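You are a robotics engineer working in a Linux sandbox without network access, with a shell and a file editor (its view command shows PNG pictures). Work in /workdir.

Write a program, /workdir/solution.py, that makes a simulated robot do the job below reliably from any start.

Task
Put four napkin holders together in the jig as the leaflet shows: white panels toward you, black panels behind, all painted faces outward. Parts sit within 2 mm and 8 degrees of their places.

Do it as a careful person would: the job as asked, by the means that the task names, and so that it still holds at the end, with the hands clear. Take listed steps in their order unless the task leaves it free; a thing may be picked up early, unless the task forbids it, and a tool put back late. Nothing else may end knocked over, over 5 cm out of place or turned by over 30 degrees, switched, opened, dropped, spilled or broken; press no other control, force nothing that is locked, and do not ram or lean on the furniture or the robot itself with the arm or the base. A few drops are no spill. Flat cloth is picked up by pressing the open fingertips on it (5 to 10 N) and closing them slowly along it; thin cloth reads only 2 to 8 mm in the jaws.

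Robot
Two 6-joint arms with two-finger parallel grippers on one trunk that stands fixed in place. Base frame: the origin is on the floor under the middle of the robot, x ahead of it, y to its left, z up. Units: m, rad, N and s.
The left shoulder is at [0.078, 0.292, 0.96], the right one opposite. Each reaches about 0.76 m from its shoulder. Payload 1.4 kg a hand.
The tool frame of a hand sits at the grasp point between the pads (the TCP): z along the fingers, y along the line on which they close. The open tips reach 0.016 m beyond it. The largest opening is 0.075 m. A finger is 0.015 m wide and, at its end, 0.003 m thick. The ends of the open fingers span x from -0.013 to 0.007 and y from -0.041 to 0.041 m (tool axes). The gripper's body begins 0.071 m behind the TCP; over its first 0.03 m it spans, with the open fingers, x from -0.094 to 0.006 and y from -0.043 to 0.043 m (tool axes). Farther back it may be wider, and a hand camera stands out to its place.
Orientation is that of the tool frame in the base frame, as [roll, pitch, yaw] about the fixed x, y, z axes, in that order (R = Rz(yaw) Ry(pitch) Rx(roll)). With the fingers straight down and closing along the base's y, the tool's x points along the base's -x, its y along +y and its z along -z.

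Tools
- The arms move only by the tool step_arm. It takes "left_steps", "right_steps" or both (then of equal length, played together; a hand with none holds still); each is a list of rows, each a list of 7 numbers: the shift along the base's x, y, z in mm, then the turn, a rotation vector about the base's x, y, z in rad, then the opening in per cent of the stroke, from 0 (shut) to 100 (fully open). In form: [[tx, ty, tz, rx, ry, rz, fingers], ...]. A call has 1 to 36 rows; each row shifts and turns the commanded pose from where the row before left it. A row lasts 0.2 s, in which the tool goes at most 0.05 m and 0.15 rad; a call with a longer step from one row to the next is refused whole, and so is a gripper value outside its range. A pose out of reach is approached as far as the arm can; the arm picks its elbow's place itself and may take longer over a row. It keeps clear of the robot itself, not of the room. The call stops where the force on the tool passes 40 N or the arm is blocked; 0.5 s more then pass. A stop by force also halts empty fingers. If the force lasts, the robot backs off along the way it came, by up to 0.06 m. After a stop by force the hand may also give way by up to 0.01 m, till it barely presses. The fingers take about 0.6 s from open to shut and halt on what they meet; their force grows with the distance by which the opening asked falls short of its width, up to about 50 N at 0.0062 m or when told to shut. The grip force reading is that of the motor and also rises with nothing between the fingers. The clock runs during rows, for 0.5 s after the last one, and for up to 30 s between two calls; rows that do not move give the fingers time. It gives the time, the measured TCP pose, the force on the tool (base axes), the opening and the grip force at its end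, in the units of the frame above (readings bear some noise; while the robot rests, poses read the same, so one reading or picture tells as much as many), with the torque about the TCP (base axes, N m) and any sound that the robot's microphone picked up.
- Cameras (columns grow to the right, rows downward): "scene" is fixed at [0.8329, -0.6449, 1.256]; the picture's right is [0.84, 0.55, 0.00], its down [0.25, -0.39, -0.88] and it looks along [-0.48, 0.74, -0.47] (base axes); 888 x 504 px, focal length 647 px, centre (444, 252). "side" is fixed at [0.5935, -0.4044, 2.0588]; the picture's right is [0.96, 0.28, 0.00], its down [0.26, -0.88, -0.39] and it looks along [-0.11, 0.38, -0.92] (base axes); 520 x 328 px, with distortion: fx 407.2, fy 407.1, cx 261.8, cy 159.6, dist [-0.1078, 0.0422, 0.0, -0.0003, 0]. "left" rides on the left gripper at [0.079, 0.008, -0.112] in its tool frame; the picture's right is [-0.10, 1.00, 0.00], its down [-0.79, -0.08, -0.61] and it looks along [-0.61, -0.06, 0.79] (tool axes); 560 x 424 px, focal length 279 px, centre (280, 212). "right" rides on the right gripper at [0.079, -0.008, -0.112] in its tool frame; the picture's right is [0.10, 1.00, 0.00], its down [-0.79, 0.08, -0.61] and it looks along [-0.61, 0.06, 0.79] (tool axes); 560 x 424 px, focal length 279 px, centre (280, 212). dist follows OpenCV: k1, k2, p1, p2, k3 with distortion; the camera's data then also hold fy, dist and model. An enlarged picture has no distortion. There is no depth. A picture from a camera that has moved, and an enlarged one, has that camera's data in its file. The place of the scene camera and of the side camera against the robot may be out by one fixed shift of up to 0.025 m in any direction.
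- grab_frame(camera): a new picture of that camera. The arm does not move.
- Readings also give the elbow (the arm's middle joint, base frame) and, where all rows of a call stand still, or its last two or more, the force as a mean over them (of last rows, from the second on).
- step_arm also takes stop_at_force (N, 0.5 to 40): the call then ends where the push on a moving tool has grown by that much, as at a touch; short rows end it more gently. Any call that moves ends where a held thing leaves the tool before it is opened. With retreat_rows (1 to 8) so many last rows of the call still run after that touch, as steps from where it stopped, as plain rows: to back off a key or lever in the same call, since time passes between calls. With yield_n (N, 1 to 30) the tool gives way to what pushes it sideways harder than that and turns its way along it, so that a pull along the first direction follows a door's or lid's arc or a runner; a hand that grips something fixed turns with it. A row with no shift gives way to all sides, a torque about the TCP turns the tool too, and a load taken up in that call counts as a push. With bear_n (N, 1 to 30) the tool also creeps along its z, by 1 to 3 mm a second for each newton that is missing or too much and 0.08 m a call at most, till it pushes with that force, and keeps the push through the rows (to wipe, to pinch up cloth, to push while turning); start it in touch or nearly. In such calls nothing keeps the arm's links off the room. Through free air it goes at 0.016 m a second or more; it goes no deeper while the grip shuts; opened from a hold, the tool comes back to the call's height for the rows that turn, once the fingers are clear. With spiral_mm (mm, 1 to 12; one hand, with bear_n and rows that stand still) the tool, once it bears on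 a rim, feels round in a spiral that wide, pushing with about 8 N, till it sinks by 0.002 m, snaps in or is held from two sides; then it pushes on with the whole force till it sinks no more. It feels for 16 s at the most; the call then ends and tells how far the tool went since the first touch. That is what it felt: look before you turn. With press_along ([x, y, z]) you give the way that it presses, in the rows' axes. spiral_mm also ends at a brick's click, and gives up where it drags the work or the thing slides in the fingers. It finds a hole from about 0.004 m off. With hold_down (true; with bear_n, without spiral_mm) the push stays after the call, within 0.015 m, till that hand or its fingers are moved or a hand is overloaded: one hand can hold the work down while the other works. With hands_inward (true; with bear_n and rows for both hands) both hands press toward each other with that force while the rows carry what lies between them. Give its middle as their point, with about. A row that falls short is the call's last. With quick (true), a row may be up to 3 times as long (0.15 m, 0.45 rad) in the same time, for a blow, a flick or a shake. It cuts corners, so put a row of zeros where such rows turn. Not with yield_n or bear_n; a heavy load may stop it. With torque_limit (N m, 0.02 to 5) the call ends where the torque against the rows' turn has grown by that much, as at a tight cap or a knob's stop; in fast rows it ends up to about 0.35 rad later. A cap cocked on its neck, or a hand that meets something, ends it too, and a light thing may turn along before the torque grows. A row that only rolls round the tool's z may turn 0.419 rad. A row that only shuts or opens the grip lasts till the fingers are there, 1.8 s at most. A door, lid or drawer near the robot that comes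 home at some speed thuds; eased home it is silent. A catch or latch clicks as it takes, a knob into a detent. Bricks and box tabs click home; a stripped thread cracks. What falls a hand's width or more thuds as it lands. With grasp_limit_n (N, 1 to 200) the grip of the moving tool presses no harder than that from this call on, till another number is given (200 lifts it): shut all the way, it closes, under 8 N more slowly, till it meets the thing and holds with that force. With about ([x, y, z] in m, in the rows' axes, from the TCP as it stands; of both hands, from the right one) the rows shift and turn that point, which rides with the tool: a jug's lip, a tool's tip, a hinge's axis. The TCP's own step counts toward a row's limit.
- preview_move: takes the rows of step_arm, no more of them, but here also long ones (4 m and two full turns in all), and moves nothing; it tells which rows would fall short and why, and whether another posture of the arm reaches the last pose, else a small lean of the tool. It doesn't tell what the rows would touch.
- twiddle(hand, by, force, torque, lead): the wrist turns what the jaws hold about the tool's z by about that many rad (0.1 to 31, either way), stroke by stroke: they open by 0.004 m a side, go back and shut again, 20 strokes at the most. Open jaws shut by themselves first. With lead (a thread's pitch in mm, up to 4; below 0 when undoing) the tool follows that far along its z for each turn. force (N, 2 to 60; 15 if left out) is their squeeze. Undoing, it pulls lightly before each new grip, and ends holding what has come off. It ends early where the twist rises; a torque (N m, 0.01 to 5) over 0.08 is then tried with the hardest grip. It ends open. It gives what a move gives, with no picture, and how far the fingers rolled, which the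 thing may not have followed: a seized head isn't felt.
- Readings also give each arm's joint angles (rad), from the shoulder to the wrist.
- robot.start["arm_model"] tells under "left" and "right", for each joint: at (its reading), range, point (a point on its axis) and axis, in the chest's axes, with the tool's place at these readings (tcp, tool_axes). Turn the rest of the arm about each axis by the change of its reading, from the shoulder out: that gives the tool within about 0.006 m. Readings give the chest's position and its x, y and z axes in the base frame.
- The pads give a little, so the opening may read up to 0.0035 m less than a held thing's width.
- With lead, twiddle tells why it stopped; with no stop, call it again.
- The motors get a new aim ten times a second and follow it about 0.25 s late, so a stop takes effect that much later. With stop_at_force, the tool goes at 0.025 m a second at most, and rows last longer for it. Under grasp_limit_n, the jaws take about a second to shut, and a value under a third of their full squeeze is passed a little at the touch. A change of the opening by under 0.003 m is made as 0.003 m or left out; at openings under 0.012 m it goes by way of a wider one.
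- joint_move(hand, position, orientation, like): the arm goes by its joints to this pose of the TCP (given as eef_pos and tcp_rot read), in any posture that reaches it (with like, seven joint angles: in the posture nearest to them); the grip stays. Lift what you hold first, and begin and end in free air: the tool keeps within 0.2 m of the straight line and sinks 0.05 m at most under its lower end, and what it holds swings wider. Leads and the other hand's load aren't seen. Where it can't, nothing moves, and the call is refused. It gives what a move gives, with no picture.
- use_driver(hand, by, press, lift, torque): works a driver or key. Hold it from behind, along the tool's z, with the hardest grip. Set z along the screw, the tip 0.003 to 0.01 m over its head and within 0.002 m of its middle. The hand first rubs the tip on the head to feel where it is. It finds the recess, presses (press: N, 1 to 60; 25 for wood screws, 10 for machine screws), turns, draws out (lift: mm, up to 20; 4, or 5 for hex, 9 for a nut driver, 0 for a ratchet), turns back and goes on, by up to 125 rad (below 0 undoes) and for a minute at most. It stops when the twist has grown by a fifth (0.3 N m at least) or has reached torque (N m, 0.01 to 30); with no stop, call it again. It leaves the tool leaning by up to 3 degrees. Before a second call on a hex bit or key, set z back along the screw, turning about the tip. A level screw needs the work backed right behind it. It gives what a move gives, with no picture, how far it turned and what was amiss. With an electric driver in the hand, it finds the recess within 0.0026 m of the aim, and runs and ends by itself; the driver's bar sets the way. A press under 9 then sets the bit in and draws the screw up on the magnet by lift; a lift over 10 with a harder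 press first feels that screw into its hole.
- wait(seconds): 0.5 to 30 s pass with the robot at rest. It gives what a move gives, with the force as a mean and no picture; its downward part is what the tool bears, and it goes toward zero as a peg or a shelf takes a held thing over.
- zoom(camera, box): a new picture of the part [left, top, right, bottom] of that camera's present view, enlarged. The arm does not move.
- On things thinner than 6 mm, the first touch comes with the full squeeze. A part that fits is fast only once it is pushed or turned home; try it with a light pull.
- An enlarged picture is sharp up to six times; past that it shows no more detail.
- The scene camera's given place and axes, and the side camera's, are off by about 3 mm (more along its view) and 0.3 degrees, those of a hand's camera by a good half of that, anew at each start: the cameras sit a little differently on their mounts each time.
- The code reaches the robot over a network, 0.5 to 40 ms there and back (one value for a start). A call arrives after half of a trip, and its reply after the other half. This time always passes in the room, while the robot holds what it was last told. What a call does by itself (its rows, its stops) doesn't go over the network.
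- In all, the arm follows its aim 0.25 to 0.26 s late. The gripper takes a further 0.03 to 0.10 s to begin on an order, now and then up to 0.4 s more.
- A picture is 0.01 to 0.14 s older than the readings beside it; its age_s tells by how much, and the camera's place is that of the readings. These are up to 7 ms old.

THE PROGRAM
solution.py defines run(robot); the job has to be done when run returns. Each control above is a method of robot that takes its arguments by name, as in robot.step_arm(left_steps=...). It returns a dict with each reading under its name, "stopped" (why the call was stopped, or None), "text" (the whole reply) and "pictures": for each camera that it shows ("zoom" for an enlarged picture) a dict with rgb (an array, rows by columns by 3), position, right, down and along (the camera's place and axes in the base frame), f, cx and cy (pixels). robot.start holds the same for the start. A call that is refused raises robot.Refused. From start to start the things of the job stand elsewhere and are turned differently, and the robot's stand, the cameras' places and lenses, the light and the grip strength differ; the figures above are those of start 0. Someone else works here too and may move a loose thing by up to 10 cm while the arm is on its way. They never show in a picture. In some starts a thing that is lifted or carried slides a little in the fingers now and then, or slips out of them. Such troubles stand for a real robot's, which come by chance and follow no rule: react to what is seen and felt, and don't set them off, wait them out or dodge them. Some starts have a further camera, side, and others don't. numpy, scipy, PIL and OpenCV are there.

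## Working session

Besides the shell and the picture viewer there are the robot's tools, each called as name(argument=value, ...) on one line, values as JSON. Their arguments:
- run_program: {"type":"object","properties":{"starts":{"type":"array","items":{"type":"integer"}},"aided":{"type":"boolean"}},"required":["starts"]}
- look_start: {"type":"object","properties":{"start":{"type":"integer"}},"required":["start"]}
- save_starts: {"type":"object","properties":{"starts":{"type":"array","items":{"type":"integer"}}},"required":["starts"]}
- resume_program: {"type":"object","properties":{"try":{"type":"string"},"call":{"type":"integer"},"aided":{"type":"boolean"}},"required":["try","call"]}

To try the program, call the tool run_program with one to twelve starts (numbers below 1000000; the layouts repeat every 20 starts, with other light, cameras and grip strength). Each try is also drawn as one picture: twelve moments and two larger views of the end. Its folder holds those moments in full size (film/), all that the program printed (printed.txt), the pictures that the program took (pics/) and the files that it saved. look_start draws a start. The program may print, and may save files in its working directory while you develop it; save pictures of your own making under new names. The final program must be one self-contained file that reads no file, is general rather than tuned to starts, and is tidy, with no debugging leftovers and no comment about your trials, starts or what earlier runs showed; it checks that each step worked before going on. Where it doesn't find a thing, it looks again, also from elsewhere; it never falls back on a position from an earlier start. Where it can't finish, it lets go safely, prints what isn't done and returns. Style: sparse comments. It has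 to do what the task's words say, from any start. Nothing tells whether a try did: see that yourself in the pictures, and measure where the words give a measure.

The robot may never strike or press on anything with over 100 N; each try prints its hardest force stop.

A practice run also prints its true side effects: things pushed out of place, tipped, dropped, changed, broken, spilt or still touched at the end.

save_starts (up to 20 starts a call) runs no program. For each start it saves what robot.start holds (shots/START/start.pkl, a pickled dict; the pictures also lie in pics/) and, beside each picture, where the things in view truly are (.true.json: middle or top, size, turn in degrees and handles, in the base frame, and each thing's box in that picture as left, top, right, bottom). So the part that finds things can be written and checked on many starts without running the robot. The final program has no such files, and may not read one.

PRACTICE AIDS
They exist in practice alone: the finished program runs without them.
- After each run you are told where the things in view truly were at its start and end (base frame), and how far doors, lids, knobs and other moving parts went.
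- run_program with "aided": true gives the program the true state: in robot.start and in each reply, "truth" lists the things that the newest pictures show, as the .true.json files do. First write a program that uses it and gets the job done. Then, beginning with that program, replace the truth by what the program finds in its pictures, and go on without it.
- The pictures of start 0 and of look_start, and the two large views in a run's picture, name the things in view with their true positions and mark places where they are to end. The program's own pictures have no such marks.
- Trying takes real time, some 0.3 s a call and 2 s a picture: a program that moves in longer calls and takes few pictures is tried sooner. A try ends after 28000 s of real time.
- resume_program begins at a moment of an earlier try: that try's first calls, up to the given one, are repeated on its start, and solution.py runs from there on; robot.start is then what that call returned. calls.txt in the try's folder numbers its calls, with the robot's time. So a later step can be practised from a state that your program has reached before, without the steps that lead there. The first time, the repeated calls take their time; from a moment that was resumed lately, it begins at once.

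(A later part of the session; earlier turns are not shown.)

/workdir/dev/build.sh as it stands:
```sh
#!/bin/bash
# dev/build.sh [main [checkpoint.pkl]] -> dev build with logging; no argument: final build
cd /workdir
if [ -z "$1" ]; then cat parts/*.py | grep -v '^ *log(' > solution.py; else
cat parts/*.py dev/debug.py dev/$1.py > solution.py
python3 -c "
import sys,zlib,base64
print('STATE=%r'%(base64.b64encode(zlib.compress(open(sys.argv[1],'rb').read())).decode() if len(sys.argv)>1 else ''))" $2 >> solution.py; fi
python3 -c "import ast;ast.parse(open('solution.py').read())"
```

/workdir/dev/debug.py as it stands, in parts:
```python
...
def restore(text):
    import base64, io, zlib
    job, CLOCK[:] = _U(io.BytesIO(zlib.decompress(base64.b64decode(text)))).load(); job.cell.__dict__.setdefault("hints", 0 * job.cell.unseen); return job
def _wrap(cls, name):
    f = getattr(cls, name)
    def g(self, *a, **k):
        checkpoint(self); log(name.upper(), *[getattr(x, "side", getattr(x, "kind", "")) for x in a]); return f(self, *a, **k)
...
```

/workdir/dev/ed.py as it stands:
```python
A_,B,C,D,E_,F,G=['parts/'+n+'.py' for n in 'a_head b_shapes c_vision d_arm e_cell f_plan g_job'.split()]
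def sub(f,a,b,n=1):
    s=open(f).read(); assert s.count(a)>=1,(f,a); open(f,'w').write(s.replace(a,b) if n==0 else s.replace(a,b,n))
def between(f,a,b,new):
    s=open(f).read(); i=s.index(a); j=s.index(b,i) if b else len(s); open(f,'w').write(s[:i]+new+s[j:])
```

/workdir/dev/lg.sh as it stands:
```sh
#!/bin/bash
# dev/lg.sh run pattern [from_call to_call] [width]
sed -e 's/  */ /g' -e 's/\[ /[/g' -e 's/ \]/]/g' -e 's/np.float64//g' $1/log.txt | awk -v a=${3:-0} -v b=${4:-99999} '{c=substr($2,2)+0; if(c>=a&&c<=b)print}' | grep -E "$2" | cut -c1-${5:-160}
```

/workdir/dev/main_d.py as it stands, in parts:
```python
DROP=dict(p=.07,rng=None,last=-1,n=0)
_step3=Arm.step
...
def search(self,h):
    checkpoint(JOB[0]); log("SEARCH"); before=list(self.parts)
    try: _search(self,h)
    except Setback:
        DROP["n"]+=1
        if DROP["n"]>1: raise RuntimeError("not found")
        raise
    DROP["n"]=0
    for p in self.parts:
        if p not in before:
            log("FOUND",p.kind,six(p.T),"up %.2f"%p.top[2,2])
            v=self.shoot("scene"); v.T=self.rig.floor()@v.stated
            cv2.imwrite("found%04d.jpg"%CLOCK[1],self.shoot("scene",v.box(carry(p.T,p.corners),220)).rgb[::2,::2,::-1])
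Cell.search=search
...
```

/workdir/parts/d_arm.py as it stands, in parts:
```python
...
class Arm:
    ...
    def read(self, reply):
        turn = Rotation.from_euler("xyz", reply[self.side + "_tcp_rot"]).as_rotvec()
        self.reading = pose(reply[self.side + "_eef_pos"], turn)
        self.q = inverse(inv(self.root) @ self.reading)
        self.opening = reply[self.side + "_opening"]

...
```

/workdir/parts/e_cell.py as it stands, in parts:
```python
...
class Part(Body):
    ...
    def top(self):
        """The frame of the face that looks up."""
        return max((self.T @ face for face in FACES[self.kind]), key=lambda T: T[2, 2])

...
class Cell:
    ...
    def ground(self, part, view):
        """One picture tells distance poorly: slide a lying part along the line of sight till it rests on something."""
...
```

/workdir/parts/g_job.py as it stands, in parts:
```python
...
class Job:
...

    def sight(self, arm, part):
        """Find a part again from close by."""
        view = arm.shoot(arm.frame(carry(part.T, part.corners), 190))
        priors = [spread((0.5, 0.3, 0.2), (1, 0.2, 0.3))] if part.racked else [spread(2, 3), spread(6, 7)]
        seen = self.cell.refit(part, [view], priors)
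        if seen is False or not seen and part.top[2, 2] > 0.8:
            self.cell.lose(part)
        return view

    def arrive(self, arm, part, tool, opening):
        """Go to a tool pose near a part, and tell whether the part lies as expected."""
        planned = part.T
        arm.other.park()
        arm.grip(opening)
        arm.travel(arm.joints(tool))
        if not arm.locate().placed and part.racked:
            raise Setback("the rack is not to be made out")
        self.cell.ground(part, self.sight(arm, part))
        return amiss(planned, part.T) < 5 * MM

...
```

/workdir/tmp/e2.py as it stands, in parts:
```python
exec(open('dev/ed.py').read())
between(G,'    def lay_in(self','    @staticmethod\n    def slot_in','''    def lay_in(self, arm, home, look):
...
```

```bash
cd /workdir && awk '{c=substr($2,2)+0} c>=196 && c<=256' runs/034_start103/log.txt | grep -v " cam \|CHECKP" | cut -c1-200 | sed 's/  */ /g' | head -90
```

```text
 328.7 c196 CHOOSE base [-177.63 -158.73 7.21 -0.86 1.94 116.28] [np.float64(-39.6)] ('right', array([ 2.19, 0. , 11.91, 0. , 173.5 , 0. ]), array([20.4]))
 328.7 c196 PICK right base 
 336.9 c197 l 32 cmd [-238.6 239.9 149.7 5.6 -21.2 98.4] got [-229.8 258.2 152.5 5. -23.8 97.3] F [1. 1. 1.] open 0.0 
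 337.8 c198 l 2 cmd [-0.6 -1.7 0.9 0.2 -0.4 -0.1] got [-0.8 -2.2 1.7 0. -0.4 0.1] F [ 0. 0. -0.] open 0.0 
 339.1 c199 r 3 cmd [0. 0. 0. 0. 0. 0.] got [-0.1 0.2 -0. 0.1 0. -0.4] F [ 0. -0. 0.] open 69.5 
 347.6 c201 r 37 cmd [-359.1 272.1 -237.7 -4.8 4.3 89.3] got [-337.2 281.7 -236. -5.6 5.3 89. ] F [-1. -1. 1.] open 69.5 
 347.6 c203 fit base ['r203z'] 1.00 324 moved [-0.01 -1.46 -0.23 1.69 -0.22 -0.02] at [-177.64 -160.2 6.99 -0.02 0.09 116.27] o173
 347.6 c203 fit base ['r203z'] 0.67 214 moved [ 0.35 -0.46 0.14 0.01 0.03 0.02] at [-177.74 -160.01 5.63 0.04 0.01 116.29] o174
 348.7 c204 r 3 cmd [ -2.9 0.6 -30.8 2. 0.6 0.1] got [-1.1 0.1 -5. 0.1 0.1 0.1] F [ 0. -1. 1.] open 69.5 
 349.6 c205 r 2 cmd [ 0.6 -0.4 6.8 -0.5 -0.1 -0. ] got [ 0.5 -0.4 4.1 -0.4 -0.1 0. ] F [ 1. -1. 0.] open 69.5 
 349.6 c205 SETBACK the right arm is held back
 349.6 c205 CHOOSE base [-177.74 -160.01 5.63 0.04 0.01 116.29] [np.float64(-38.4)] ('left', array([ 33.34, -0. , 12.49, -177.4 , 0. , 30.48]), array([21.61]))
 349.6 c205 PICK left base 
 358.7 c207 r 38 cmd [ 359.4 -272.8 235.3 4.7 -4.1 -89.2] got [ 334.1 -283.6 235.6 5.8 -5.1 -88.5] F [1. 2. 0.] open 69.5 
 360.2 c208 l 3 cmd [0. 0. 0. 0. 0. 0.] got [-0.6 -0.4 -0.1 0. -0.2 0. ] F [ 0. -0. 1.] open 60.4 
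 365.8 c209 l 25 cmd [ 171.6 -58.4 -110.9 4.4 -5.3 -69.7] got [ 168.4 -68.5 -108.6 6.8 -4.7 -69.7] F [-1. -1. 1.] open 60.4 
 370.7 c210 l 22 cmd [ 20.9 -152.8 -132.1 -0.2 4.6 -61.9] got [ 16.9 -157.5 -131.9 1.7 3.7 -61.5] F [ 1. -0. -1.] open 60.4 
 371.6 c211 l 2 cmd [-2.1 1.3 0.2 -0. -0.2 -0.1] got [-2.5 1.6 -0.3 0.1 0.1 -0. ] F [ 2. -0. -1.] open 60.4 
 371.6 c213 fit base ['l213z'] 1.00 191 moved [-0.42 1.06 -0.34 -0.29 0.22 -0.01] at [-178.16 -158.95 5.29 0.08 0.45 116.28] o176
 371.6 c213 fit base ['l213z'] 1.00 191 moved [ 0.06 -0.15 -0.06 -0.02 0.03 -0.03] at [-178.2 -158.86 5.47 0.02 0.04 116.25] o177
 373.1 c214 l 2 cmd [ 0.2 0.5 -28.8 -0.3 -0.4 0. ] got [ -1.2 0.8 -27.7 -0.5 -1. 0.1] F [-1. -1. 1.] open 60.4 
 373.1 c215 fit base ['l215z'] 0.99 85 moved [ 0.31 -0.5 0.68 -0.37 0.05 -0.02] at [-177.89 -159.35 6.15 -0.16 0.44 116.23] o178
 373.9 c216 l 1 cmd [ 1.3 -0.1 0. -0.2 0.4 -0. ] got [ 1.2 -0.5 -0.3 0.1 0.4 -0.3] F [ 0. 0. -0.] open 60.4 
 373.9 c217 fit base ['l217z'] 0.98 89 moved [-0.06 -0.72 0.24 -0.15 -0.11 -0.18] at [-177.95 -160.08 6.39 -0.37 0.52 116.05] o179
 375.4 c218 l 4 cmd [ 0.3 -0.3 -16. -0.4 -0. 0. ] got [ 1.1 -0.5 -15.7 -0.3 0. 0.2] F [-0. 0. 2.] open 60.4 {'stop_at_force': 20}
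 375.4 c219 fit base ['l219z'] 0.00 0 moved [0. 0. 0. 0. 0. 0.] at [-177.95 -160.08 6.39 -0.37 0.52 116.05] o180
 375.4 c219 fit base ['l219z'] 0.00 0 moved [0. 0. 0. 0. 0. 0.] at [-177.95 -160.08 6.39 -0.37 0.52 116.05] o181
 375.4 c219 SETBACK a base part is no longer where it was
 377.2 c220 l 6 cmd [ 0. -0. 45.8 0. -0. -0. ] got [ 0.4 0.8 44.7 0. 0.1 -0.1] F [ 0. 0. -1.] open 60.4 
 377.2 c220 SEARCH
 382.2 c221 l 22 cmd [-4.7 15.9 76.5 1.3 10.4 72.9] got [-1.6 15. 74.3 -3.2 12.4 71.9] F [ 0. -0. -1.] open 60.4 
 386.9 c222 l 21 cmd [ 8.6 -3.3 9. -13.4 20.8 88.6] got [ 10.2 1.9 11.1 -15.6 20.9 88.3] F [ 0. -0. 1.] open 60.4 
 386.9 c223 fit base ['l223'] 1.00 91 moved [-0.53 -0.7 1.81 -0.99 1.26 1.32] at [-177.35 -158.47 6.81 0.63 1.81 116.31] o183
 386.9 c223 fit base ['l223'] 1.00 91 moved [-0. -0.19 -0.94 -0.22 0.34 -0.08] at [-177.36 -158.65 5.88 0.84 2.25 116.23] o184
 386.9 c223 fit base ['l223'] 1.00 92 moved [-0.18 0. -0.01 0. -0. 0.05] at [-177.56 -158.67 6.62 0.84 2.25 116.28] o185
 386.9 c223 FOUND base [-177.56 -158.67 6.62 0.84 2.25 116.28] up 1.00
 386.9 c225 CHOOSE base [-177.56 -158.67 6.62 0.84 2.25 116.28] [np.float64(-38.9)] ('right', array([-16.81, 0. , 11.91, 0. , 173.5 , 0. ]), array([21.07]))
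 386.9 c225 PICK right base 
 396.5 c227 l 37 cmd [-196.1 197.9 155.3 26.3 -5. -30.2] got [-192.6 207.7 152.9 27.7 -4. -30.6] F [-0. -2. -1.] open 60.4 
 404.2 c228 r 36 cmd [-350.7 258.7 -236. -3. 4.8 89.2] got [-326.1 270.8 -233.6 -3.3 6.2 88.8] F [ 1. -2. -0.] open 69.5 
 405.1 c229 r 2 cmd [-1.4 -1.8 -2. 0.3 0.1 0.1] got [-1.2 -1.2 -1.4 -0.1 -0. 0.2] F [-0. 1. 1.] open 69.5 
 405.1 c231 fit base ['r231z'] 1.00 328 moved [-0.19 -1.24 -0.17 1.19 -1.43 0.02] at [-177.74 -159.92 6.45 0.15 0.14 116.31] o187
 405.1 c231 fit base ['r231z'] 0.97 316 moved [ 0.22 -0.34 0.27 0.07 0.11 -0.02] at [-177.9 -159.72 5.72 0.15 -0. 116.29] o188
 406.3 c232 r 3 cmd [ -2.9 -1.1 -30. 1.7 -1. -0.1] got [-0. -0. -0.1 0. 0. 0. ] F [-0. 0. 1.] open 69.5 
 407.2 c233 r 2 cmd [ 0.7 -0.1 6.3 -0.4 0.2 0. ] got [ 0.2 0.4 5.4 0. 0.3 -0.1] F [-1. 1. -1.] open 69.5 
 407.2 c233 SETBACK the right arm is held back
 407.2 c233 CHOOSE base [-177.9 -159.72 5.72 0.15 -0. 116.29] [np.float64(-37.1)] ('right', array([ -38.4 , 0. , 12.31, -0. , -167. , -0. ]), array([22.86]))
 407.2 c233 PICK right base 
 408.8 c234 r 3 cmd [0. 0. 0. 0. 0. 0.] got [-0.5 -0.2 0.1 0. -0.1 0.1] F [-1. 2. -0.] open 64.6 
 410.9 c235 r 8 cmd [-4.9 50. 14.5 5. 1.7 11.9] got [-4.1 50.6 15.1 4.4 2.2 11.7] F [-1. 0. 1.] open 64.6 
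 413.4 c236 r 11 cmd [ 12.3 -72.7 -26.1 -19.7 -13.7 -11.4] got [ 8.1 -59.4 -21.1 -16.5 -10.7 -9.5] F [ 1. -1. -0.] open 64.6 
 414.1 c237 r 3 cmd [ 2.3 -12.6 -0.4 -2.7 -2.9 -1.8] got [0. 0. 0. 0. 0. 0.] F [ 0. -2. 0.] open 64.6 
 414.1 c239 fit base ['r239z'] 1.00 316 moved [-0.04 -0.72 1.88 -0.23 0. 0.02] at [-177.94 -160.44 7.59 0.01 0.23 116.31] o190
 414.1 c239 fit base ['r239z'] 0.56 176 moved [ 0.43 -0.32 0.01 0. 0.01 -0.01] at [-178.11 -160. 5.6 0.01 0. 116.3 ] o191
 415.3 c240 r 3 cmd [ 2.7 -13.6 -27.6 -2.9 -3.1 -1.7] got [-0.1 0.1 0. 0. -0. 0. ] F [ 1. -2. 0.] open 64.6 
 416.2 c241 r 2 cmd [-0.6 4. 9. 1. 1. 0.6] got [0.4 3. 6.9 0.8 0.5 0.3] F [-0. 0. -1.] open 64.6 
 416.2 c241 SETBACK the right arm is held back
 416.2 c241 CHOOSE base [-177.94 -160.44 7.59 -0. 0. 116.31] [np.float64(-38.2)] ('left', array([ 45.6 , -0. , 12.31, -178.84, 0. , 20.38]), array([21.77]))
 416.2 c241 PICK left base 
 425.4 c243 r 39 cmd [ 344.7 -251.4 232.5 15.8 -8. -91.2] got [ 320.5 -263.4 231.7 19.2 -10.3 -89.8] F [-1. 1. 0.] open 64.6 
 429.4 c244 l 17 cmd [132.1 7.1 -51. 10.6 2.3 -51.8] got [131.7 -2.7 -49.6 11.6 2.8 -51.5] F [-2. -1. -1.] open 60.4 
 435.7 c245 l 29 cmd [ 53.4 -206.4 -188. -6.9 12.7 -79.8] got [ 44.4 -211.3 -188.2 -4. 11.8 -80.2] F [ 0. 0. -0.] open 60.4 
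 436.6 c246 l 2 cmd [ 1. -1. 0.2 0.1 0.2 0.4] got [ 0.9 -0.4 -0. 0.1 0. 0.4] F [-1. 0. 0.] open 60.4 
 436.6 c248 fit base ['l248z'] 1.00 210 moved [-0.11 1.66 -1.75 -0.14 0.01 -0.02] at [-178.05 -158.78 5.85 -0.08 0.14 116.29] o193
 436.6 c248 fit base ['l248z'] 0.95 200 moved [ 0.1 -0.05 0.08 -0.07 -0.03 0.04] at [-177.85 -159.05 5.68 -0.08 0.05 116.33] o194
 438.3 c249 l 3 cmd [ 0.3 -0.1 -31.1 -0.3 0.1 -0.1] got [ 0.2 -0.9 -31.7 -0.1 -0.1 -0. ] F [1. 1. 1.] open 60.4 
 438.3 c250 fit base ['l250z'] 1.00 122 moved [ 0.13 -0.68 0.44 -0.23 -0.02 -0.11] at [-177.72 -159.73 6.12 -0.24 0.27 116.21] o195
 439.5 c251 l 3 cmd [ 0.3 0. -15. -0.4 0.1 -0.1] got [ 1.2 -0.6 -14.6 -0.3 0.6 0. ] F [-0. -1. 2.] open 60.4 {'stop_at_force': 20}
 439.5 c252 fit base ['l252z'] 0.98 52 moved [ 0.11 0.11 -0.85 -0.52 -0.26 0.27] at [-177.61 -159.62 5.26 -0.84 0.64 116.48] o196
 440.3 c253 l 1 cmd [-0.5 0.4 -1.1 -0.6 -0.7 0. ] got [-0.5 0.7 -0.3 -0.5 -0.9 -0.2] F [ 1. -0. 4.] open 60.4 {'stop_at_force': 20}
 440.3 c254 fit base ['l254z'] 0.90 19 moved [ 0.09 0.12 -0.18 0.04 0.33 -0.1 ] at [-177.52 -159.5 5.09 -0.48 0.8 116.38] o197
 440.3 c254 fit base ['l254z'] 0.90 19 moved [ 0.06 0.14 -0.23 -0.06 0.36 -0.22] at [-177.54 -159.48 5.03 -0.51 0.92 116.27] o198
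 440.3 c254 SETBACK a base part is no longer where it was
 442.2 c255 l 6 cmd [-0.1 -0. 45.7 -0. -0. -0. ] got [ 0.1 0.3 43.2 0. -0.1 -0.1] F [-0. -0. -1.] open 60.4 
 442.2 c255 SEARCH
 445.5 c256 l 13 cmd [ 84.2 -20.3 105.3 -14.9 -13.2 34.5] got [ 84.7 -21.6 108.5 -16.5 -10.9 33.9] F [-2. -1. -0.] open 60.4 
```

```bash
cd /workdir && cat > /tmp/e3.py <<'EOF'
exec(open('dev/ed.py').read())
sub(G,'''    def sight(self, arm, part):
        """Find a part again from close by."""
''','''    def sight(self, arm, part, needed=False):
        """Find a part again from close by. Unless that is needed, it may be hidden."""
''')
sub(G,'if seen is False or not seen and part.top[2, 2] > 0.8:','if seen is False or needed and not seen:')
sub(G,'self.cell.ground(part, self.sight(arm, part))','self.cell.ground(part, self.sight(arm, part, needed=part.top[2, 2] > 0.8))')
EOF
python3 /tmp/e3.py; sed -i 's/^DROP=dict(p=.07/DROP=dict(p=float("0")/' dev/main_d.py; dev/build.sh main_d runs/034_start101/k0320.pkl
```

```text
(no output)
```

resume_program(try="034_start101", call=320)

```text
start 101: the program ran to its end; ended at 722 s after 50 calls; force stops 1, the hardest at 40 N; side effects: none; picture: runs/037_start101/film.png
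truly, at the start (base frame, m): white panel middle [0.393, -0.07, 0.783], turned -90.0 degrees; white panel middle [0.441, -0.07, 0.783], turned -90.0 degrees; white panel middle [0.489, -0.07, 0.783], turned -90.0 degrees; white panel middle [0.537, -0.07, 0.783], turned -90.0 degrees; white base middle [0.411, -0.213, 0.759], turned 137.0 degrees; white base middle [0.588, -0.099, 0.743], turned 98.0 degrees; black panel middle [0.392, -0.53, 0.783], turned -90.0 degrees; black panel middle [0.44, -0.53, 0.783], turned -90.0 degrees; black panel middle [0.488, -0.53, 0.783], turned -90.0 degrees; black panel middle [0.536, -0.53, 0.783], turned -90.0 degrees; white base middle [0.311, -0.54, 0.743], turned -110.0 degrees; white base middle [0.512, -0.364, 0.759], turned -156.0 degrees
truly, at the end (base frame, m): white panel middle [0.393, -0.07, 0.783], turned -90.0 degrees; white panel middle [0.441, -0.07, 0.783], turned -90.0 degrees; white panel middle [0.489, -0.07, 0.783], turned -90.0 degrees; white panel middle [0.537, -0.07, 0.783], turned -90.0 degrees; white base middle [0.418, -0.365, 0.755], turned 90.0 degrees; white base middle [0.511, -0.236, 0.755], turned 90.0 degrees; black panel middle [0.392, -0.53, 0.783], turned -90.0 degrees; black panel middle [0.44, -0.53, 0.783], turned -90.0 degrees; black panel middle [0.488, -0.53, 0.783], turned -90.0 degrees; black panel middle [0.606, -0.614, 0.742], turned 49.0 degrees; white base middle [0.511, -0.364, 0.755], turned -90.0 degrees; white base middle [0.419, -0.236, 0.755], turned -90.0 degrees
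[ WARN:0@250.442] global loadsave.cpp:1063 imwrite_ Unsupported depth image for selected encoder is fallbacked to CV_8U.
Traceback (most recent call last):
  File "solution.py", line 2211, in run
    job.work()
    ~~~~~~~~^^
  File "solution.py", line 2071, in work
    if self.advance():
       ~~~~~~~~~~~~^^
  File "solution.py", line 2059, in advance
    self.deliver(holder)
    ~~~~~~~~~~~~^^^^^^^^
  File "solution.py", line 1986, in deliver
    return self.insert(arm, places[np.argmin(costs)])
           ~~~~~~~~~~~^^^^^^^^^^^^^^^^^^^^^^^^^^^^^^^
  File "solution.py", line 2174, in g
    checkpoint(self); log(name.upper(), *[getattr(x, "side", getattr(x, "kind", "")) for x in a]); return f(self, *a, **k)
                                                                                                          ~^^^^^^^^^^^^^^^
  File "solution.py", line 1905, in insert
    self.verify(look())
    ~~~~~~~~~~~^^^^^^^^
  File "solution.py", line 1935, in verify
    for place in self.walls[::-1]:
                 ^^^^^^^^^^
AttributeError: 'Job' object has no attribute 'walls'
cpu 12 setbacks: []
```

```bash
cd /workdir && dev/lg.sh runs/037_start101 "SETBACK|CHOOSE|PICK|DRAG|INSERT|LAY|HAND|STOP|FOUND|SEARCH|CAND" 0 9999 160; python3 - <<'EOF'
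exec(open('dev/ed.py').read())
sub('dev/debug.py','job.cell.__dict__.setdefault("hints", 0 * job.cell.unseen); return job','''job.cell.__dict__.setdefault("hints", 0 * job.cell.unseen)
    job.walls = [p for p in job.places if p.pocket]
    for p in job.places: p.__dict__.setdefault("rightings", 0)
    return job''')
EOF
dev/build.sh main_d runs/034_start100/k0475.pkl
```

```text
 610.8 c320 SEARCH
 624.9 c326 CAND [253.87 72.39 18.43 0.07 -11.87 -0.18] 0.98 119 5.8
 624.9 c326 CAND [239.49 72.77 88.18 0.1 168.7 -0.03] 0.54 83 12.3
 624.9 c326 CAND [285.53 74.49 75.75 -1.51 -110.65 2.35] 0.53 58 7.0
 624.9 c326 CAND [227.28 73.55 51.51 -1.16 77.57 -1.4] 0.79 74 2.7
 624.9 c326 CAND [254.87 61.42 19.82 -17.86 -14.47 -0.61] 0.48 60 5.5
 624.9 c326 CAND [239.18 75.34 85.93 1.84 165.83 -15.97] 0.56 74 9.9
 624.9 c326 CAND [239.54 70.39 7.58 -0.5 8.02 -2.7] 0.69 57 -2.6
 624.9 c326 CAND [64.42 -20.53 19.33 1.79 10.22 -179.6] 0.48 33 -0.2
 624.9 c326 FOUND black [253.87 72.39 18.43 0.07 -11.87 -0.18] up 0.00
 624.9 c328 CHOOSE black [253.87 72.39 18.43 0.07 -11.87 -0.18] [(145.0), (49.2), (-46.8), (-203.2)] ('right', array([0. , 0. , 57. , 0. , 142.5, 0.]), array([1
 624.9 c328 PICK right black 
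 653.9 c345 INSERT right black
 696.7 c357 LAY_DOWN right 
```

resume_program(try="034_start100", call=475)

```text
start 100: the program ran to its end; ended at 1648 s after 369 calls; force stops 0; side effects: none; picture: runs/038_start100/film.png
truly, at the start (base frame, m): white panel middle [0.257, 0.228, 0.783], turned -45.0 degrees; white panel middle [0.291, 0.262, 0.783], turned -45.0 degrees; white panel middle [0.325, 0.296, 0.783], turned -45.0 degrees; white panel middle [0.358, 0.33, 0.783], turned -45.0 degrees; white base middle [0.36, 0.429, 0.743], turned 169.0 degrees; white base middle [0.436, 0.22, 0.759], turned -88.0 degrees; black panel middle [0.582, -0.097, 0.783], turned -45.0 degrees; black panel middle [0.616, -0.063, 0.783], turned -45.0 degrees; black panel middle [0.649, -0.029, 0.783], turned -45.0 degrees; black panel middle [0.683, 0.005, 0.783], turned -45.0 degrees; white base middle [0.533, 0.041, 0.759], turned 179.0 degrees; white base middle [0.547, -0.182, 0.743], turned -30.0 degrees
truly, at the end (base frame, m): white panel middle [0.444, 0.18, 0.789], turned -45.0 degrees; white panel middle [0.534, 0.089, 0.789], turned -45.0 degrees; white panel middle [0.378, 0.116, 0.789], turned -45.0 degrees; white panel middle [0.469, 0.024, 0.789], turned -45.0 degrees; white base middle [0.458, 0.194, 0.755], turned 135.0 degrees; white base middle [0.392, 0.13, 0.755], turned -45.0 degrees; black panel middle [0.498, 0.052, 0.789], turned 135.0 degrees; black panel middle [0.407, 0.144, 0.789], turned 135.0 degrees; black panel middle [0.562, 0.118, 0.789], turned 135.0 degrees; black panel middle [0.472, 0.208, 0.789], turned 135.0 degrees; white base middle [0.483, 0.038, 0.755], turned 135.0 degrees; white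 base middle [0.548, 0.103, 0.755], turned -45.0 degrees
[ WARN:0@621.883] global loadsave.cpp:1063 imwrite_ Unsupported depth image for selected encoder is fallbacked to CV_8U.
DONE
cpu 90 setbacks: []
```

```bash
cd /workdir && sed -i 's/^DROP=dict(p=float("0")/DROP=dict(p=.07/' dev/main_d.py && sed -i 's/\.rgb\[::2,::2,::-1\])/.rgb[::2,::2,::-1].astype(np.uint8))/' dev/main_d.py && rm -rf runs/023* runs/024* runs/025* runs/026* runs/027* runs/028* runs/029* runs/030* && df -h . | tail -1 && dev/build.sh main_t
```

```text
/dev/vda        252G  6.3G   75G   8% /
```

run_program(starts=[128,129,130,131,132,133,134,135])

```text
start 128: the program ran to its end; ended at 3405 s after 918 calls; force stops 1, the hardest at 41 N; side effects: nh base3 is still touched; picture: runs/039_start128/film.png
truly, at the start (base frame, m): white panel middle [0.221, 0.193, 0.783], turned -45.0 degrees; white panel middle [0.255, 0.227, 0.783], turned -45.0 degrees; white panel middle [0.289, 0.261, 0.783], turned -45.0 degrees; white panel middle [0.323, 0.295, 0.783], turned -45.0 degrees; white base middle [0.307, 0.067, 0.757], turned -162.0 degrees; white base middle [0.302, 0.396, 0.743], turned -46.0 degrees; black panel middle [0.546, -0.132, 0.783], turned -45.0 degrees; black panel middle [0.58, -0.098, 0.783], turned -45.0 degrees; black panel middle [0.614, -0.064, 0.783], turned -45.0 degrees; black panel middle [0.648, -0.031, 0.783], turned -45.0 degrees; white base middle [0.443, 0.033, 0.759], turned 170.0 degrees; white base middle [0.731, -0.105, 0.757], turned -145.0 degrees; leaflet middle [0.591, 0.261, 0.873], turned -50.0 degrees
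truly, at the end (base frame, m): white panel middle [0.221, 0.193, 0.783], turned -45.0 degrees; white panel middle [0.255, 0.227, 0.783], turned -45.0 degrees; white panel middle [0.289, 0.261, 0.783], turned -45.0 degrees; white panel middle [0.323, 0.295, 0.783], turned -45.0 degrees; white base middle [0.358, 0.094, 0.755], turned 135.0 degrees; white base middle [0.448, 0.003, 0.755], turned -45.0 degrees; black panel middle [0.545, -0.133, 0.783], turned -45.0 degrees; black panel middle [0.579, -0.097, 0.783], turned -45.0 degrees; black panel middle [0.615, -0.064, 0.783], turned -45.0 degrees; black panel middle [0.648, -0.031, 0.783], turned -45.0 degrees; white base middle [0.422, 0.16, 0.755], turned 135.0 degrees; white base middle [0.312, -0.396, 1.035], turned 161.0 degrees; leaflet middle [0.591, 0.261, 0.873], turned -50.0 degrees
GAVE UP a base part is not to be found
cpu 956 setbacks: ['c291 a base part is no longer where it was', 'c355 a base part is not to be found', 'c408 a base part is not to be found', 'c464 a base part is not to be found', 'c524 a base part is not to be found', 'c588 a base part is not to be found', 'c640 a base part is not to be found', 'c697 a base part is not to be found', 'c753 a base part is not to be found', 'c805 a base part is not to be found', 'c863 a base part is not to be found', 'c918 a base part is not to be found']

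start 129: the program ran to its end; ended at 1500 s after 800 calls; force stops 0; side effects: none; picture: runs/039_start129/film.png
truly, at the start (base frame, m): white panel middle [0.257, 0.158, 0.783], turned -45.0 degrees; white panel middle [0.291, 0.192, 0.783], turned -45.0 degrees; white panel middle [0.324, 0.226, 0.783], turned -45.0 degrees; white panel middle [0.358, 0.26, 0.783], turned -45.0 degrees; white base middle [0.329, 0.384, 0.743], turned -72.0 degrees; white base middle [0.397, 0.09, 0.759], turned 140.0 degrees; black panel middle [0.582, -0.168, 0.783], turned -45.0 degrees; black panel middle [0.616, -0.134, 0.783], turned -45.0 degrees; black panel middle [0.65, -0.1, 0.783], turned -45.0 degrees; black panel middle [0.683, -0.066, 0.783], turned -45.0 degrees; white base middle [0.598, -0.015, 0.759], turned -125.0 degrees; white base middle [0.44, -0.157, 0.743], turned 51.0 degrees; leaflet middle [0.668, 0.261, 0.873], turned -48.0 degrees
truly, at the end (base frame, m): white panel middle [0.443, 0.11, 0.789], turned -45.0 degrees; white panel middle [0.534, 0.02, 0.789], turned -45.0 degrees; white panel middle [0.378, 0.044, 0.789], turned -45.0 degrees; white panel middle [0.469, -0.047, 0.789], turned -45.0 degrees; white base middle [0.457, 0.124, 0.755], turned 135.0 degrees; white base middle [0.392, 0.058, 0.755], turned 135.0 degrees; black panel middle [0.497, -0.017, 0.789], turned 135.0 degrees; black panel middle [0.407, 0.073, 0.789], turned 135.0 degrees; black panel middle [0.563, 0.048, 0.789], turned 135.0 degrees; black panel middle [0.472, 0.138, 0.789], turned 135.0 degrees; white base middle [0.483, -0.032, 0.755], turned 135.0 degrees; white base middle [0.548, 0.034, 0.755], turned -45.0 degrees
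DONE
cpu 139 setbacks: ['c477 the white part lies badly in the hand']

start 130: the program ran to its end; ended at 1305 s after 722 calls; force stops 0; side effects: none; picture: runs/039_start130/film.png
truly, at the start (base frame, m): white panel middle [0.257, 0.158, 0.783], turned -45.0 degrees; white panel middle [0.291, 0.192, 0.783], turned -45.0 degrees; white panel middle [0.325, 0.226, 0.783], turned -45.0 degrees; white panel middle [0.358, 0.26, 0.783], turned -45.0 degrees; white base middle [0.491, 0.171, 0.756], turned 164.0 degrees; white base middle [0.389, 0.126, 0.759], turned 146.0 degrees; black panel middle [0.582, -0.168, 0.783], turned -45.0 degrees; black panel middle [0.616, -0.134, 0.783], turned -45.0 degrees; black panel middle [0.649, -0.1, 0.783], turned -45.0 degrees; black panel middle [0.683, -0.066, 0.783], turned -45.0 degrees; white base middle [0.517, -0.22, 0.743], turned 57.0 degrees; white base middle [0.644, -0.276, 0.75], turned 159.0 degrees; leaflet middle [0.651, 0.318, 0.873], turned -39.0 degrees
truly, at the end (base frame, m): white panel middle [0.444, 0.11, 0.789], turned -45.0 degrees; white panel middle [0.534, 0.019, 0.789], turned -45.0 degrees; white panel middle [0.379, 0.044, 0.789], turned -45.0 degrees; white panel middle [0.469, -0.046, 0.789], turned -45.0 degrees; white base middle [0.458, 0.124, 0.755], turned 135.0 degrees; white base middle [0.393, 0.059, 0.755], turned 135.0 degrees; black panel middle [0.498, -0.017, 0.789], turned 135.0 degrees; black panel middle [0.408, 0.073, 0.789], turned 135.0 degrees; black panel middle [0.563, 0.048, 0.789], turned 135.0 degrees; black panel middle [0.472, 0.138, 0.789], turned 135.0 degrees; white base middle [0.484, -0.032, 0.755], turned -45.0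 degrees; white base middle [0.548, 0.034, 0.755], turned 135.0 degrees; leaflet middle [0.651, 0.318, 0.873], turned -39.0 degrees
DONE
cpu 120 setbacks: []

start 131: the program ran to its end; ended at 1438 s after 774 calls; force stops 0; side effects: none; picture: runs/039_start131/film.png
truly, at the start (base frame, m): white panel middle [0.257, 0.158, 0.783], turned -45.0 degrees; white panel middle [0.291, 0.192, 0.783], turned -45.0 degrees; white panel middle [0.324, 0.226, 0.783], turned -45.0 degrees; white panel middle [0.358, 0.26, 0.783], turned -45.0 degrees; white base middle [0.506, 0.185, 0.743], turned 138.0 degrees; white base middle [0.316, 0.363, 0.752], turned -131.0 degrees; black panel middle [0.582, -0.168, 0.783], turned -45.0 degrees; black panel middle [0.616, -0.134, 0.783], turned -45.0 degrees; black panel middle [0.65, -0.1, 0.783], turned -45.0 degrees; black panel middle [0.683, -0.066, 0.783], turned -45.0 degrees; white base middle [0.78, -0.207, 0.754], turned -141.0 degrees; white base middle [0.497, -0.1, 0.759], turned -140.0 degrees; leaflet middle [0.64, 0.308, 0.873], turned -49.0 degrees
truly, at the end (base frame, m): white panel middle [0.444, 0.109, 0.789], turned -45.0 degrees; white panel middle [0.534, 0.018, 0.789], turned -45.0 degrees; white panel middle [0.378, 0.044, 0.789], turned -45.0 degrees; white panel middle [0.469, -0.046, 0.789], turned -45.0 degrees; white base middle [0.483, -0.032, 0.755], turned 135.0 degrees; white base middle [0.458, 0.123, 0.755], turned 135.0 degrees; black panel middle [0.498, -0.018, 0.789], turned 135.0 degrees; black panel middle [0.407, 0.072, 0.789], turned 135.0 degrees; black panel middle [0.563, 0.047, 0.789], turned 135.0 degrees; black panel middle [0.472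, 0.138, 0.789], turned 135.0 degrees; white base middle [0.548, 0.033, 0.755], turned 135.0 degrees; white base middle [0.393, 0.058, 0.755], turned -45.0 degrees; leaflet middle [0.64, 0.308, 0.873], turned -49.0 degrees
DONE
cpu 131 setbacks: []

start 132: the program ran to its end; ended at 485 s after 266 calls; force stops 0; side effects: none; picture: runs/039_start132/film.png
truly, at the start (base frame, m): white panel middle [0.257, 0.158, 0.783], turned -45.0 degrees; white panel middle [0.291, 0.192, 0.783], turned -45.0 degrees; white panel middle [0.325, 0.226, 0.783], turned -45.0 degrees; white panel middle [0.358, 0.26, 0.783], turned -45.0 degrees; white base middle [0.281, 0.016, 0.743], turned -67.0 degrees; white base middle [0.238, 0.344, 0.758], turned -47.0 degrees; black panel middle [0.582, -0.168, 0.783], turned -45.0 degrees; black panel middle [0.616, -0.134, 0.783], turned -45.0 degrees; black panel middle [0.649, -0.1, 0.783], turned -45.0 degrees; black panel middle [0.683, -0.066, 0.783], turned -45.0 degrees; white base middle [0.756, -0.299, 0.752], turned -47.0 degrees; white base middle [0.455, -0.18, 0.743], turned 121.0 degrees; leaflet middle [0.703, 0.261, 0.873], turned -57.0 degrees
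truly, at the end (base frame, m): white panel middle [0.257, 0.158, 0.783], turned -45.0 degrees; white panel middle [0.291, 0.192, 0.783], turned -45.0 degrees; white panel middle [0.325, 0.226, 0.783], turned -45.0 degrees; white panel middle [0.358, 0.26, 0.783], turned -45.0 degrees; white base middle [0.392, 0.058, 0.755], turned -45.0 degrees; white base middle [0.458, 0.123, 0.755], turned -45.0 degrees; black panel middle [0.582, -0.168, 0.783], turned -45.0 degrees; black panel middle [0.616, -0.134, 0.783], turned -45.0 degrees; black panel middle [0.649, -0.1, 0.783], turned -45.0 degrees; black panel middle [0.683, -0.066, 0.783], turned -45.0 degrees; white base middle [0.734, -0.321, 0.765], turned -8.0 degrees; white base middle [0.483, -0.033, 0.755], turned -45.0 degrees
GAVE UP the base parts are out of reach
cpu 64 setbacks: ['c109 the left arm is held back', 'c247 the right hand did not get the base part', 'c252 a base part is no longer where it was', 'c264 the base parts are out of reach', 'c264 the base parts are out of reach', 'c264 the base parts are out of reach', 'c264 the base parts are out of reach', 'c264 the base parts are out of reach', 'c264 the base parts are out of reach', 'c264 the base parts are out of reach', 'c264 the base parts are out of reach', 'c264 the base parts are out of reach', 'c264 the base parts are out of reach', 'c264 the base parts are out of reach', 'c264 the base parts are out of reach']

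start 133: the program ran to its end; ended at 1319 s after 779 calls; force stops 0; side effects: none; picture: runs/039_start133/film.png
truly, at the start (base frame, m): white panel middle [0.221, 0.264, 0.783], turned -45.0 degrees; white panel middle [0.255, 0.298, 0.783], turned -45.0 degrees; white panel middle [0.289, 0.332, 0.783], turned -45.0 degrees; white panel middle [0.323, 0.366, 0.783], turned -45.0 degrees; white base middle [0.43, 0.305, 0.756], turned 40.0 degrees; white base middle [0.262, 0.498, 0.744], turned 41.0 degrees; black panel middle [0.546, -0.062, 0.783], turned -45.0 degrees; black panel middle [0.58, -0.028, 0.783], turned -45.0 degrees; black panel middle [0.614, 0.006, 0.783], turned -45.0 degrees; black panel middle [0.648, 0.04, 0.783], turned -45.0 degrees; white base middle [0.61, -0.199, 0.745], turned 18.0 degrees; white base middle [0.47, 0.056, 0.759], turned 125.0 degrees; leaflet middle [0.606, 0.424, 0.873], turned -35.0 degrees
truly, at the end (base frame, m): white panel middle [0.408, 0.216, 0.789], turned -45.0 degrees; white panel middle [0.342, 0.15, 0.789], turned -46.0 degrees; white panel middle [0.499, 0.125, 0.789], turned -45.0 degrees; white panel middle [0.434, 0.06, 0.789], turned -45.0 degrees; white base middle [0.422, 0.23, 0.755], turned -45.0 degrees; white base middle [0.357, 0.165, 0.755], turned -46.0 degrees; black panel middle [0.462, 0.089, 0.789], turned 135.0 degrees; black panel middle [0.372, 0.179, 0.789], turned 134.0 degrees; black panel middle [0.527, 0.153, 0.789], turned 135.0 degrees; black panel middle [0.437, 0.245, 0.789], turned 135.0 degrees; white base middle [0.513, 0.139, 0.755], turned -45.0 degrees; white base middle [0.448, 0.074, 0.755], turned 135.0 degrees; leaflet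 middle [0.606, 0.424, 0.873], turned -35.0 degrees
DONE
cpu 109 setbacks: []

start 134: the program ran to its end; ended at 1348 s after 755 calls; force stops 0; side effects: none; picture: runs/039_start134/film.png
truly, at the start (base frame, m): white panel middle [0.221, 0.264, 0.783], turned -45.0 degrees; white panel middle [0.255, 0.298, 0.783], turned -45.0 degrees; white panel middle [0.289, 0.332, 0.783], turned -45.0 degrees; white panel middle [0.323, 0.366, 0.783], turned -45.0 degrees; white base middle [0.354, 0.161, 0.759], turned -22.0 degrees; white base middle [0.271, 0.511, 0.743], turned -131.0 degrees; black panel middle [0.546, -0.062, 0.783], turned -45.0 degrees; black panel middle [0.58, -0.028, 0.783], turned -45.0 degrees; black panel middle [0.614, 0.006, 0.783], turned -45.0 degrees; black panel middle [0.648, 0.04, 0.783], turned -45.0 degrees; white base middle [0.753, -0.19, 0.743], turned 41.0 degrees; white base middle [0.491, 0.071, 0.759], turned -131.0 degrees; leaflet middle [0.697, 0.302, 0.873], turned -60.0 degrees
truly, at the end (base frame, m): white panel middle [0.408, 0.216, 0.789], turned -45.0 degrees; white panel middle [0.499, 0.125, 0.789], turned -45.0 degrees; white panel middle [0.343, 0.151, 0.789], turned -45.0 degrees; white panel middle [0.433, 0.059, 0.789], turned -45.0 degrees; white base middle [0.358, 0.165, 0.755], turned -45.0 degrees; white base middle [0.448, 0.074, 0.755], turned 135.0 degrees; black panel middle [0.462, 0.088, 0.789], turned 135.0 degrees; black panel middle [0.372, 0.18, 0.789], turned 135.0 degrees; black panel middle [0.528, 0.154, 0.789], turned 135.0 degrees; black panel middle [0.436, 0.245, 0.789], turned 135.0 degrees; white base middle [0.513, 0.139, 0.755], turned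 -45.0 degrees; white base middle [0.422, 0.23, 0.755], turned 135.0 degrees
DONE
cpu 115 setbacks: ['c302 the rack is not to be made out']

start 135: the program ran to its end; ended at 1605 s after 869 calls; force stops 0; side effects: none; picture: runs/039_start135/film.png
truly, at the start (base frame, m): white panel middle [0.257, 0.158, 0.783], turned -45.0 degrees; white panel middle [0.291, 0.192, 0.783], turned -45.0 degrees; white panel middle [0.325, 0.226, 0.783], turned -45.0 degrees; white panel middle [0.358, 0.26, 0.783], turned -45.0 degrees; white base middle [0.333, 0.041, 0.757], turned 53.0 degrees; white base middle [0.471, 0.117, 0.759], turned -95.0 degrees; black panel middle [0.582, -0.168, 0.783], turned -45.0 degrees; black panel middle [0.616, -0.134, 0.783], turned -45.0 degrees; black panel middle [0.649, -0.1, 0.783], turned -45.0 degrees; black panel middle [0.683, -0.066, 0.783], turned -45.0 degrees; white base middle [0.708, -0.321, 0.755], turned -68.0 degrees; white base middle [0.545, -0.247, 0.743], turned -162.0 degrees
truly, at the end (base frame, m): white panel middle [0.444, 0.109, 0.789], turned -45.0 degrees; white panel middle [0.534, 0.019, 0.789], turned -45.0 degrees; white panel middle [0.377, 0.045, 0.789], turned -45.0 degrees; white panel middle [0.469, -0.047, 0.789], turned -45.0 degrees; white base middle [0.392, 0.059, 0.755], turned 135.0 degrees; white base middle [0.458, 0.124, 0.755], turned -45.0 degrees; black panel middle [0.498, -0.018, 0.789], turned 135.0 degrees; black panel middle [0.406, 0.074, 0.789], turned 135.0 degrees; black panel middle [0.563, 0.047, 0.789], turned 135.0 degrees; black panel middle [0.473, 0.138, 0.789], turned 135.0 degrees; white base middle [0.548, 0.033, 0.755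], turned -45.0 degrees; white base middle [0.483, -0.032, 0.755], turned 135.0 degrees
DONE
cpu 165 setbacks: ['c105 a base part is no longer where it was']
```

```bash
cd /workdir; dev/lg.sh runs/039_start128 "SETBACK|CHOOSE|DRAG|INSERT|LAY|HAND|STOP" 0 300 200; awk '{c=substr($2,2)+0} c>=272 && c<=300' runs/039_start128/log.txt | grep -v " cam \|CHECKP" | sed 's/  */ /g' | cut -c1-200 | head -50
```

```text
 77.0 c26 CHOOSE base [39.98 -28.2 21.37 0. -0.02 35.29] [(-179.6), (-179.5), (40.5), (-59.1)] ('left', array([-5.34, 0. , 12.49, 0. , 160.5 , 0.]), array([0.44]))
 98.3 c43 INSERT left base
 121.4 c59 CHOOSE base [-79.31 -100.28 19.71 15.23 -6.18 63.99] [(-179.5), (40.2), (-59.3)] ('left', array([-0. , 0. , 11.3, 0. , 180. , 0.]), array([0.47]))
 139.6 c74 INSERT left base
 159.7 c89 CHOOSE base [-316.1 129.19 5.4 0.01 -0. -0.77] [(40.0), (-59.3)] ('left', array([-8.6 , 0. , 12.18, 0. , 147.5 , 0.]), array([0.74]))
 180.5 c104 INSERT left base
 209.1 c124 CHOOSE base [342.32 76.72 18.9 16.26 20.33 77.64] [(40.2)] None
 209.1 c124 DRAG base
 246.1 c144 CHOOSE base [347.77 69.27 17.26 15.86 15.82 88.09] [(40.7)] None
 246.1 c144 DRAG base
 269.2 c158 STOP stopped in row 25 (right hand): the force on the tool passed its limit at 41 N (the readings are from after the stop); the commanded pose is now the m
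 283.8 c165 CHOOSE base [347.7 68.3 17.02 16.01 16.79 86.45] [(40.0)] None
 283.8 c165 DRAG base
 306.9 c176 CHOOSE base [347.73 67.73 17.26 15.49 16.27 85.81] [(40.7)] None
 306.9 c176 DRAG base
 339.5 c194 CHOOSE base [348.59 63.83 16.74 14.66 15.59 86.22] [(40.7)] None
 339.5 c194 DRAG base
 373.0 c208 CHOOSE base [348.57 63.09 16.93 14.31 15.42 85.02] [(40.6)] None
 373.0 c208 DRAG base
 402.7 c224 CHOOSE base [354.4 58.53 15.59 12.81 13.65 87.93] [(40.6)] None
 402.7 c224 DRAG base
 437.0 c241 CHOOSE base [354.24 55.68 15.46 13.58 13.46 88.7] [(40.9)] None
 437.0 c241 DRAG base
 472.7 c261 CHOOSE base [345.45 6.43 18.65 13.89 9.63 110.54] [(40.3)] None
 472.7 c261 DRAG base
 504.6 c276 CHOOSE base [341.46 1. 19.72 16. 11.31 107.3] [(-30.7)] ('right', array([-39.41, 3.47, 3.66, -8.84, 133.14, -21.09]), array([29.29]))
 521.4 c291 SETBACK a base part is no longer where it was
 503.6 c274 r 43 cmd [-14.6 22.7 68.9 -29.3 -83.2 168. ] got [ -13.2 23.4 73.3 29.5 86. -143.9] F [ 1. 1. -0.] open 0.0 
 504.6 c275 r 2 cmd [-1.5 0.2 -0.1 0. -0.4 0. ] got [-1.6 -0. -0.1 0.1 -0.4 0.3] F [-3. -5. -1.] open 0.0 
 504.6 c276 fit base ['r276'] 1.00 115 moved [ 3.1 -4.87 11.44 0.15 16.48 -1.76] at [341.42 1.1 19.44 15.82 10.87 107.38] o221
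 504.6 c276 fit base ['r276'] 1.00 115 moved [-0.21 -0.15 0.27 -0.21 0.35 0.03] at [341.21 0.95 19.71 16. 11.31 107.34] o222
 504.6 c276 fit base ['r276'] 1.00 115 moved [ 0.25 0.04 0. -0. -0. -0.04] at [341.46 1. 19.72 16. 11.31 107.3 ] o223
 504.6 c276 CHOOSE base [341.46 1. 19.72 16. 11.31 107.3 ] [np.float64(-30.7)] ('right', array([-39.41, 3.47, 3.66, -8.84, 133.14, -21.09]), array([29.29]))
 504.6 c276 PICK right base 
 506.9 c277 r 3 cmd [0. 0. 0. 0. 0. 0.] got [ 0.2 -0.1 0.8 0.1 -0. -0.1] F [-0. -1. -1.] open 69.9 
 513.4 c278 r 30 cmd [ 41.2 16.9 -72.3 15.4 55.8 -44.6] got [ 41.3 17.2 -78.4 14.8 55.4 -44.8] F [-5. -4. 0.] open 69.9 
 514.3 c279 r 2 cmd [ 0.3 -0.6 -0.6 0.2 0.2 -0.1] got [ 0. -1.1 -1.5 0.2 0.3 -0. ] F [ 1. 1. -1.] open 69.9 
 514.3 c281 fit base ['r281z'] 0.84 236 moved [-0.26 -0.11 0.12 -0.22 0.29 0.09] at [341.2 0.89 19.83 16.13 11.73 107.33] o225
 514.3 c281 fit base ['r281z'] 0.84 236 moved [ 0.23 -0.55 0.15 0.01 -0.02 -0.02] at [341.17 1.1 19.73 16.12 11.7 107.31] o226
 515.6 c282 r 2 cmd [ 1.7 -0.8 -29.1 -0.3 0.1 -0.2] got [ 2. -0.7 -28.7 -0.4 0.4 -0.1] F [ 3. 3. -1.] open 69.9 
 515.6 c283 fit base ['r283z'] 0.83 189 moved [ 0.8 -0.14 -0.11 -0.04 -0.09 -0.01] at [341.97 0.95 19.62 16.01 11.67 107.3 ] o227
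 517.1 c284 r 4 cmd [ 0.6 -0.4 -16.6 -0. -0.2 -0.1] got [ -0.6 -0.4 -17.8 0.2 0.1 -0.4] F [-1. -2. 0.] open 69.9 {'stop_at_force': 20}
 517.1 c285 fit base ['r285z'] 0.83 163 moved [-0.14 0.07 -0.44 -0.13 0.02 -0.07] at [341.82 1.02 19.17 15.94 11.79 107.21] o228
 517.9 c286 r 1 cmd [ 0.9 -0. 0.5 -0.2 -0.2 0.1] got [ 1.4 0.3 2.2 -0. -0.3 0.1] F [-2. -1. 1.] open 69.9 {'stop_at_force': 20}
 517.9 c287 fit base ['r287z'] 0.83 167 moved [-0.23 -0.19 0.07 0.08 0. 0.05] at [341.59 0.84 19.25 15.99 11.73 107.27] o229
 518.7 c288 r 1 cmd [-0.1 -0.3 -0.9 -0.1 0. 0.1] got [0. 0. 0. 0. 0. 0.] F [-2. -2. 0.] open 69.9 {'stop_at_force': 20}
 518.7 c289 fit base ['r289z'] 0.83 167 moved [ 0.01 -0.05 0.02 0. 0.01 0.03] at [341.6 0.79 19.26 16. 11.73 107.3 ] o230
 520.1 c290 r 3 cmd [0. 0. 0. 0. 0. 0.] got [ 0.4 0.1 -1.1 -0. 0.1 0.1] F [-1. -0. 1.] open 47.8 
 521.4 c291 SETBACK a base part is no longer where it was
 523.1 c292 r 6 cmd [ 0.1 0.1 44.9 -0. 0. -0. ] got [ 8.5 1.2 43.4 0.7 -3.5 1. ] F [ 2. 2. -0.] open 4.8 
 531.2 c294 r 36 cmd [ -47.4 -19.7 63.9 -48.8 83.4 -112. ] got [ -47.8 -20.7 64.6 -29.5 87.3 -114. ] F [4. 4. 0.] open 4.8 
 532.1 c295 r 2 cmd [ 0.7 -1.1 -2.6 -0. 0.9 -0. ] got [ 0.8 -0.8 -2.3 -0.3 0.7 -0.1] F [-1. -1. 1.] open 4.8 
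 543.8 c298 r 50 cmd [-104.4 -378. 170.5 -26.9 -41. 58.7] got [ -88.8 -388.1 175.5 -27.2 -37.2 60.8] F [1. 1. 2.] open 4.8 
 544.7 c299 r 2 cmd [-0.5 -0.4 0.5 -0.2 -0.4 0.5] got [-1.9 0.4 0.1 -0.3 -0.5 0.5] F [-0. -0. -1.] open 4.8 
 551.0 c300 l 29 cmd [-221.3 80.5 -149. -16.6 2. -21.9] got [-225.8 76.2 -148.8 -15.5 3.7 -22.6] F [0. 0. 1.] open 58.7 
```

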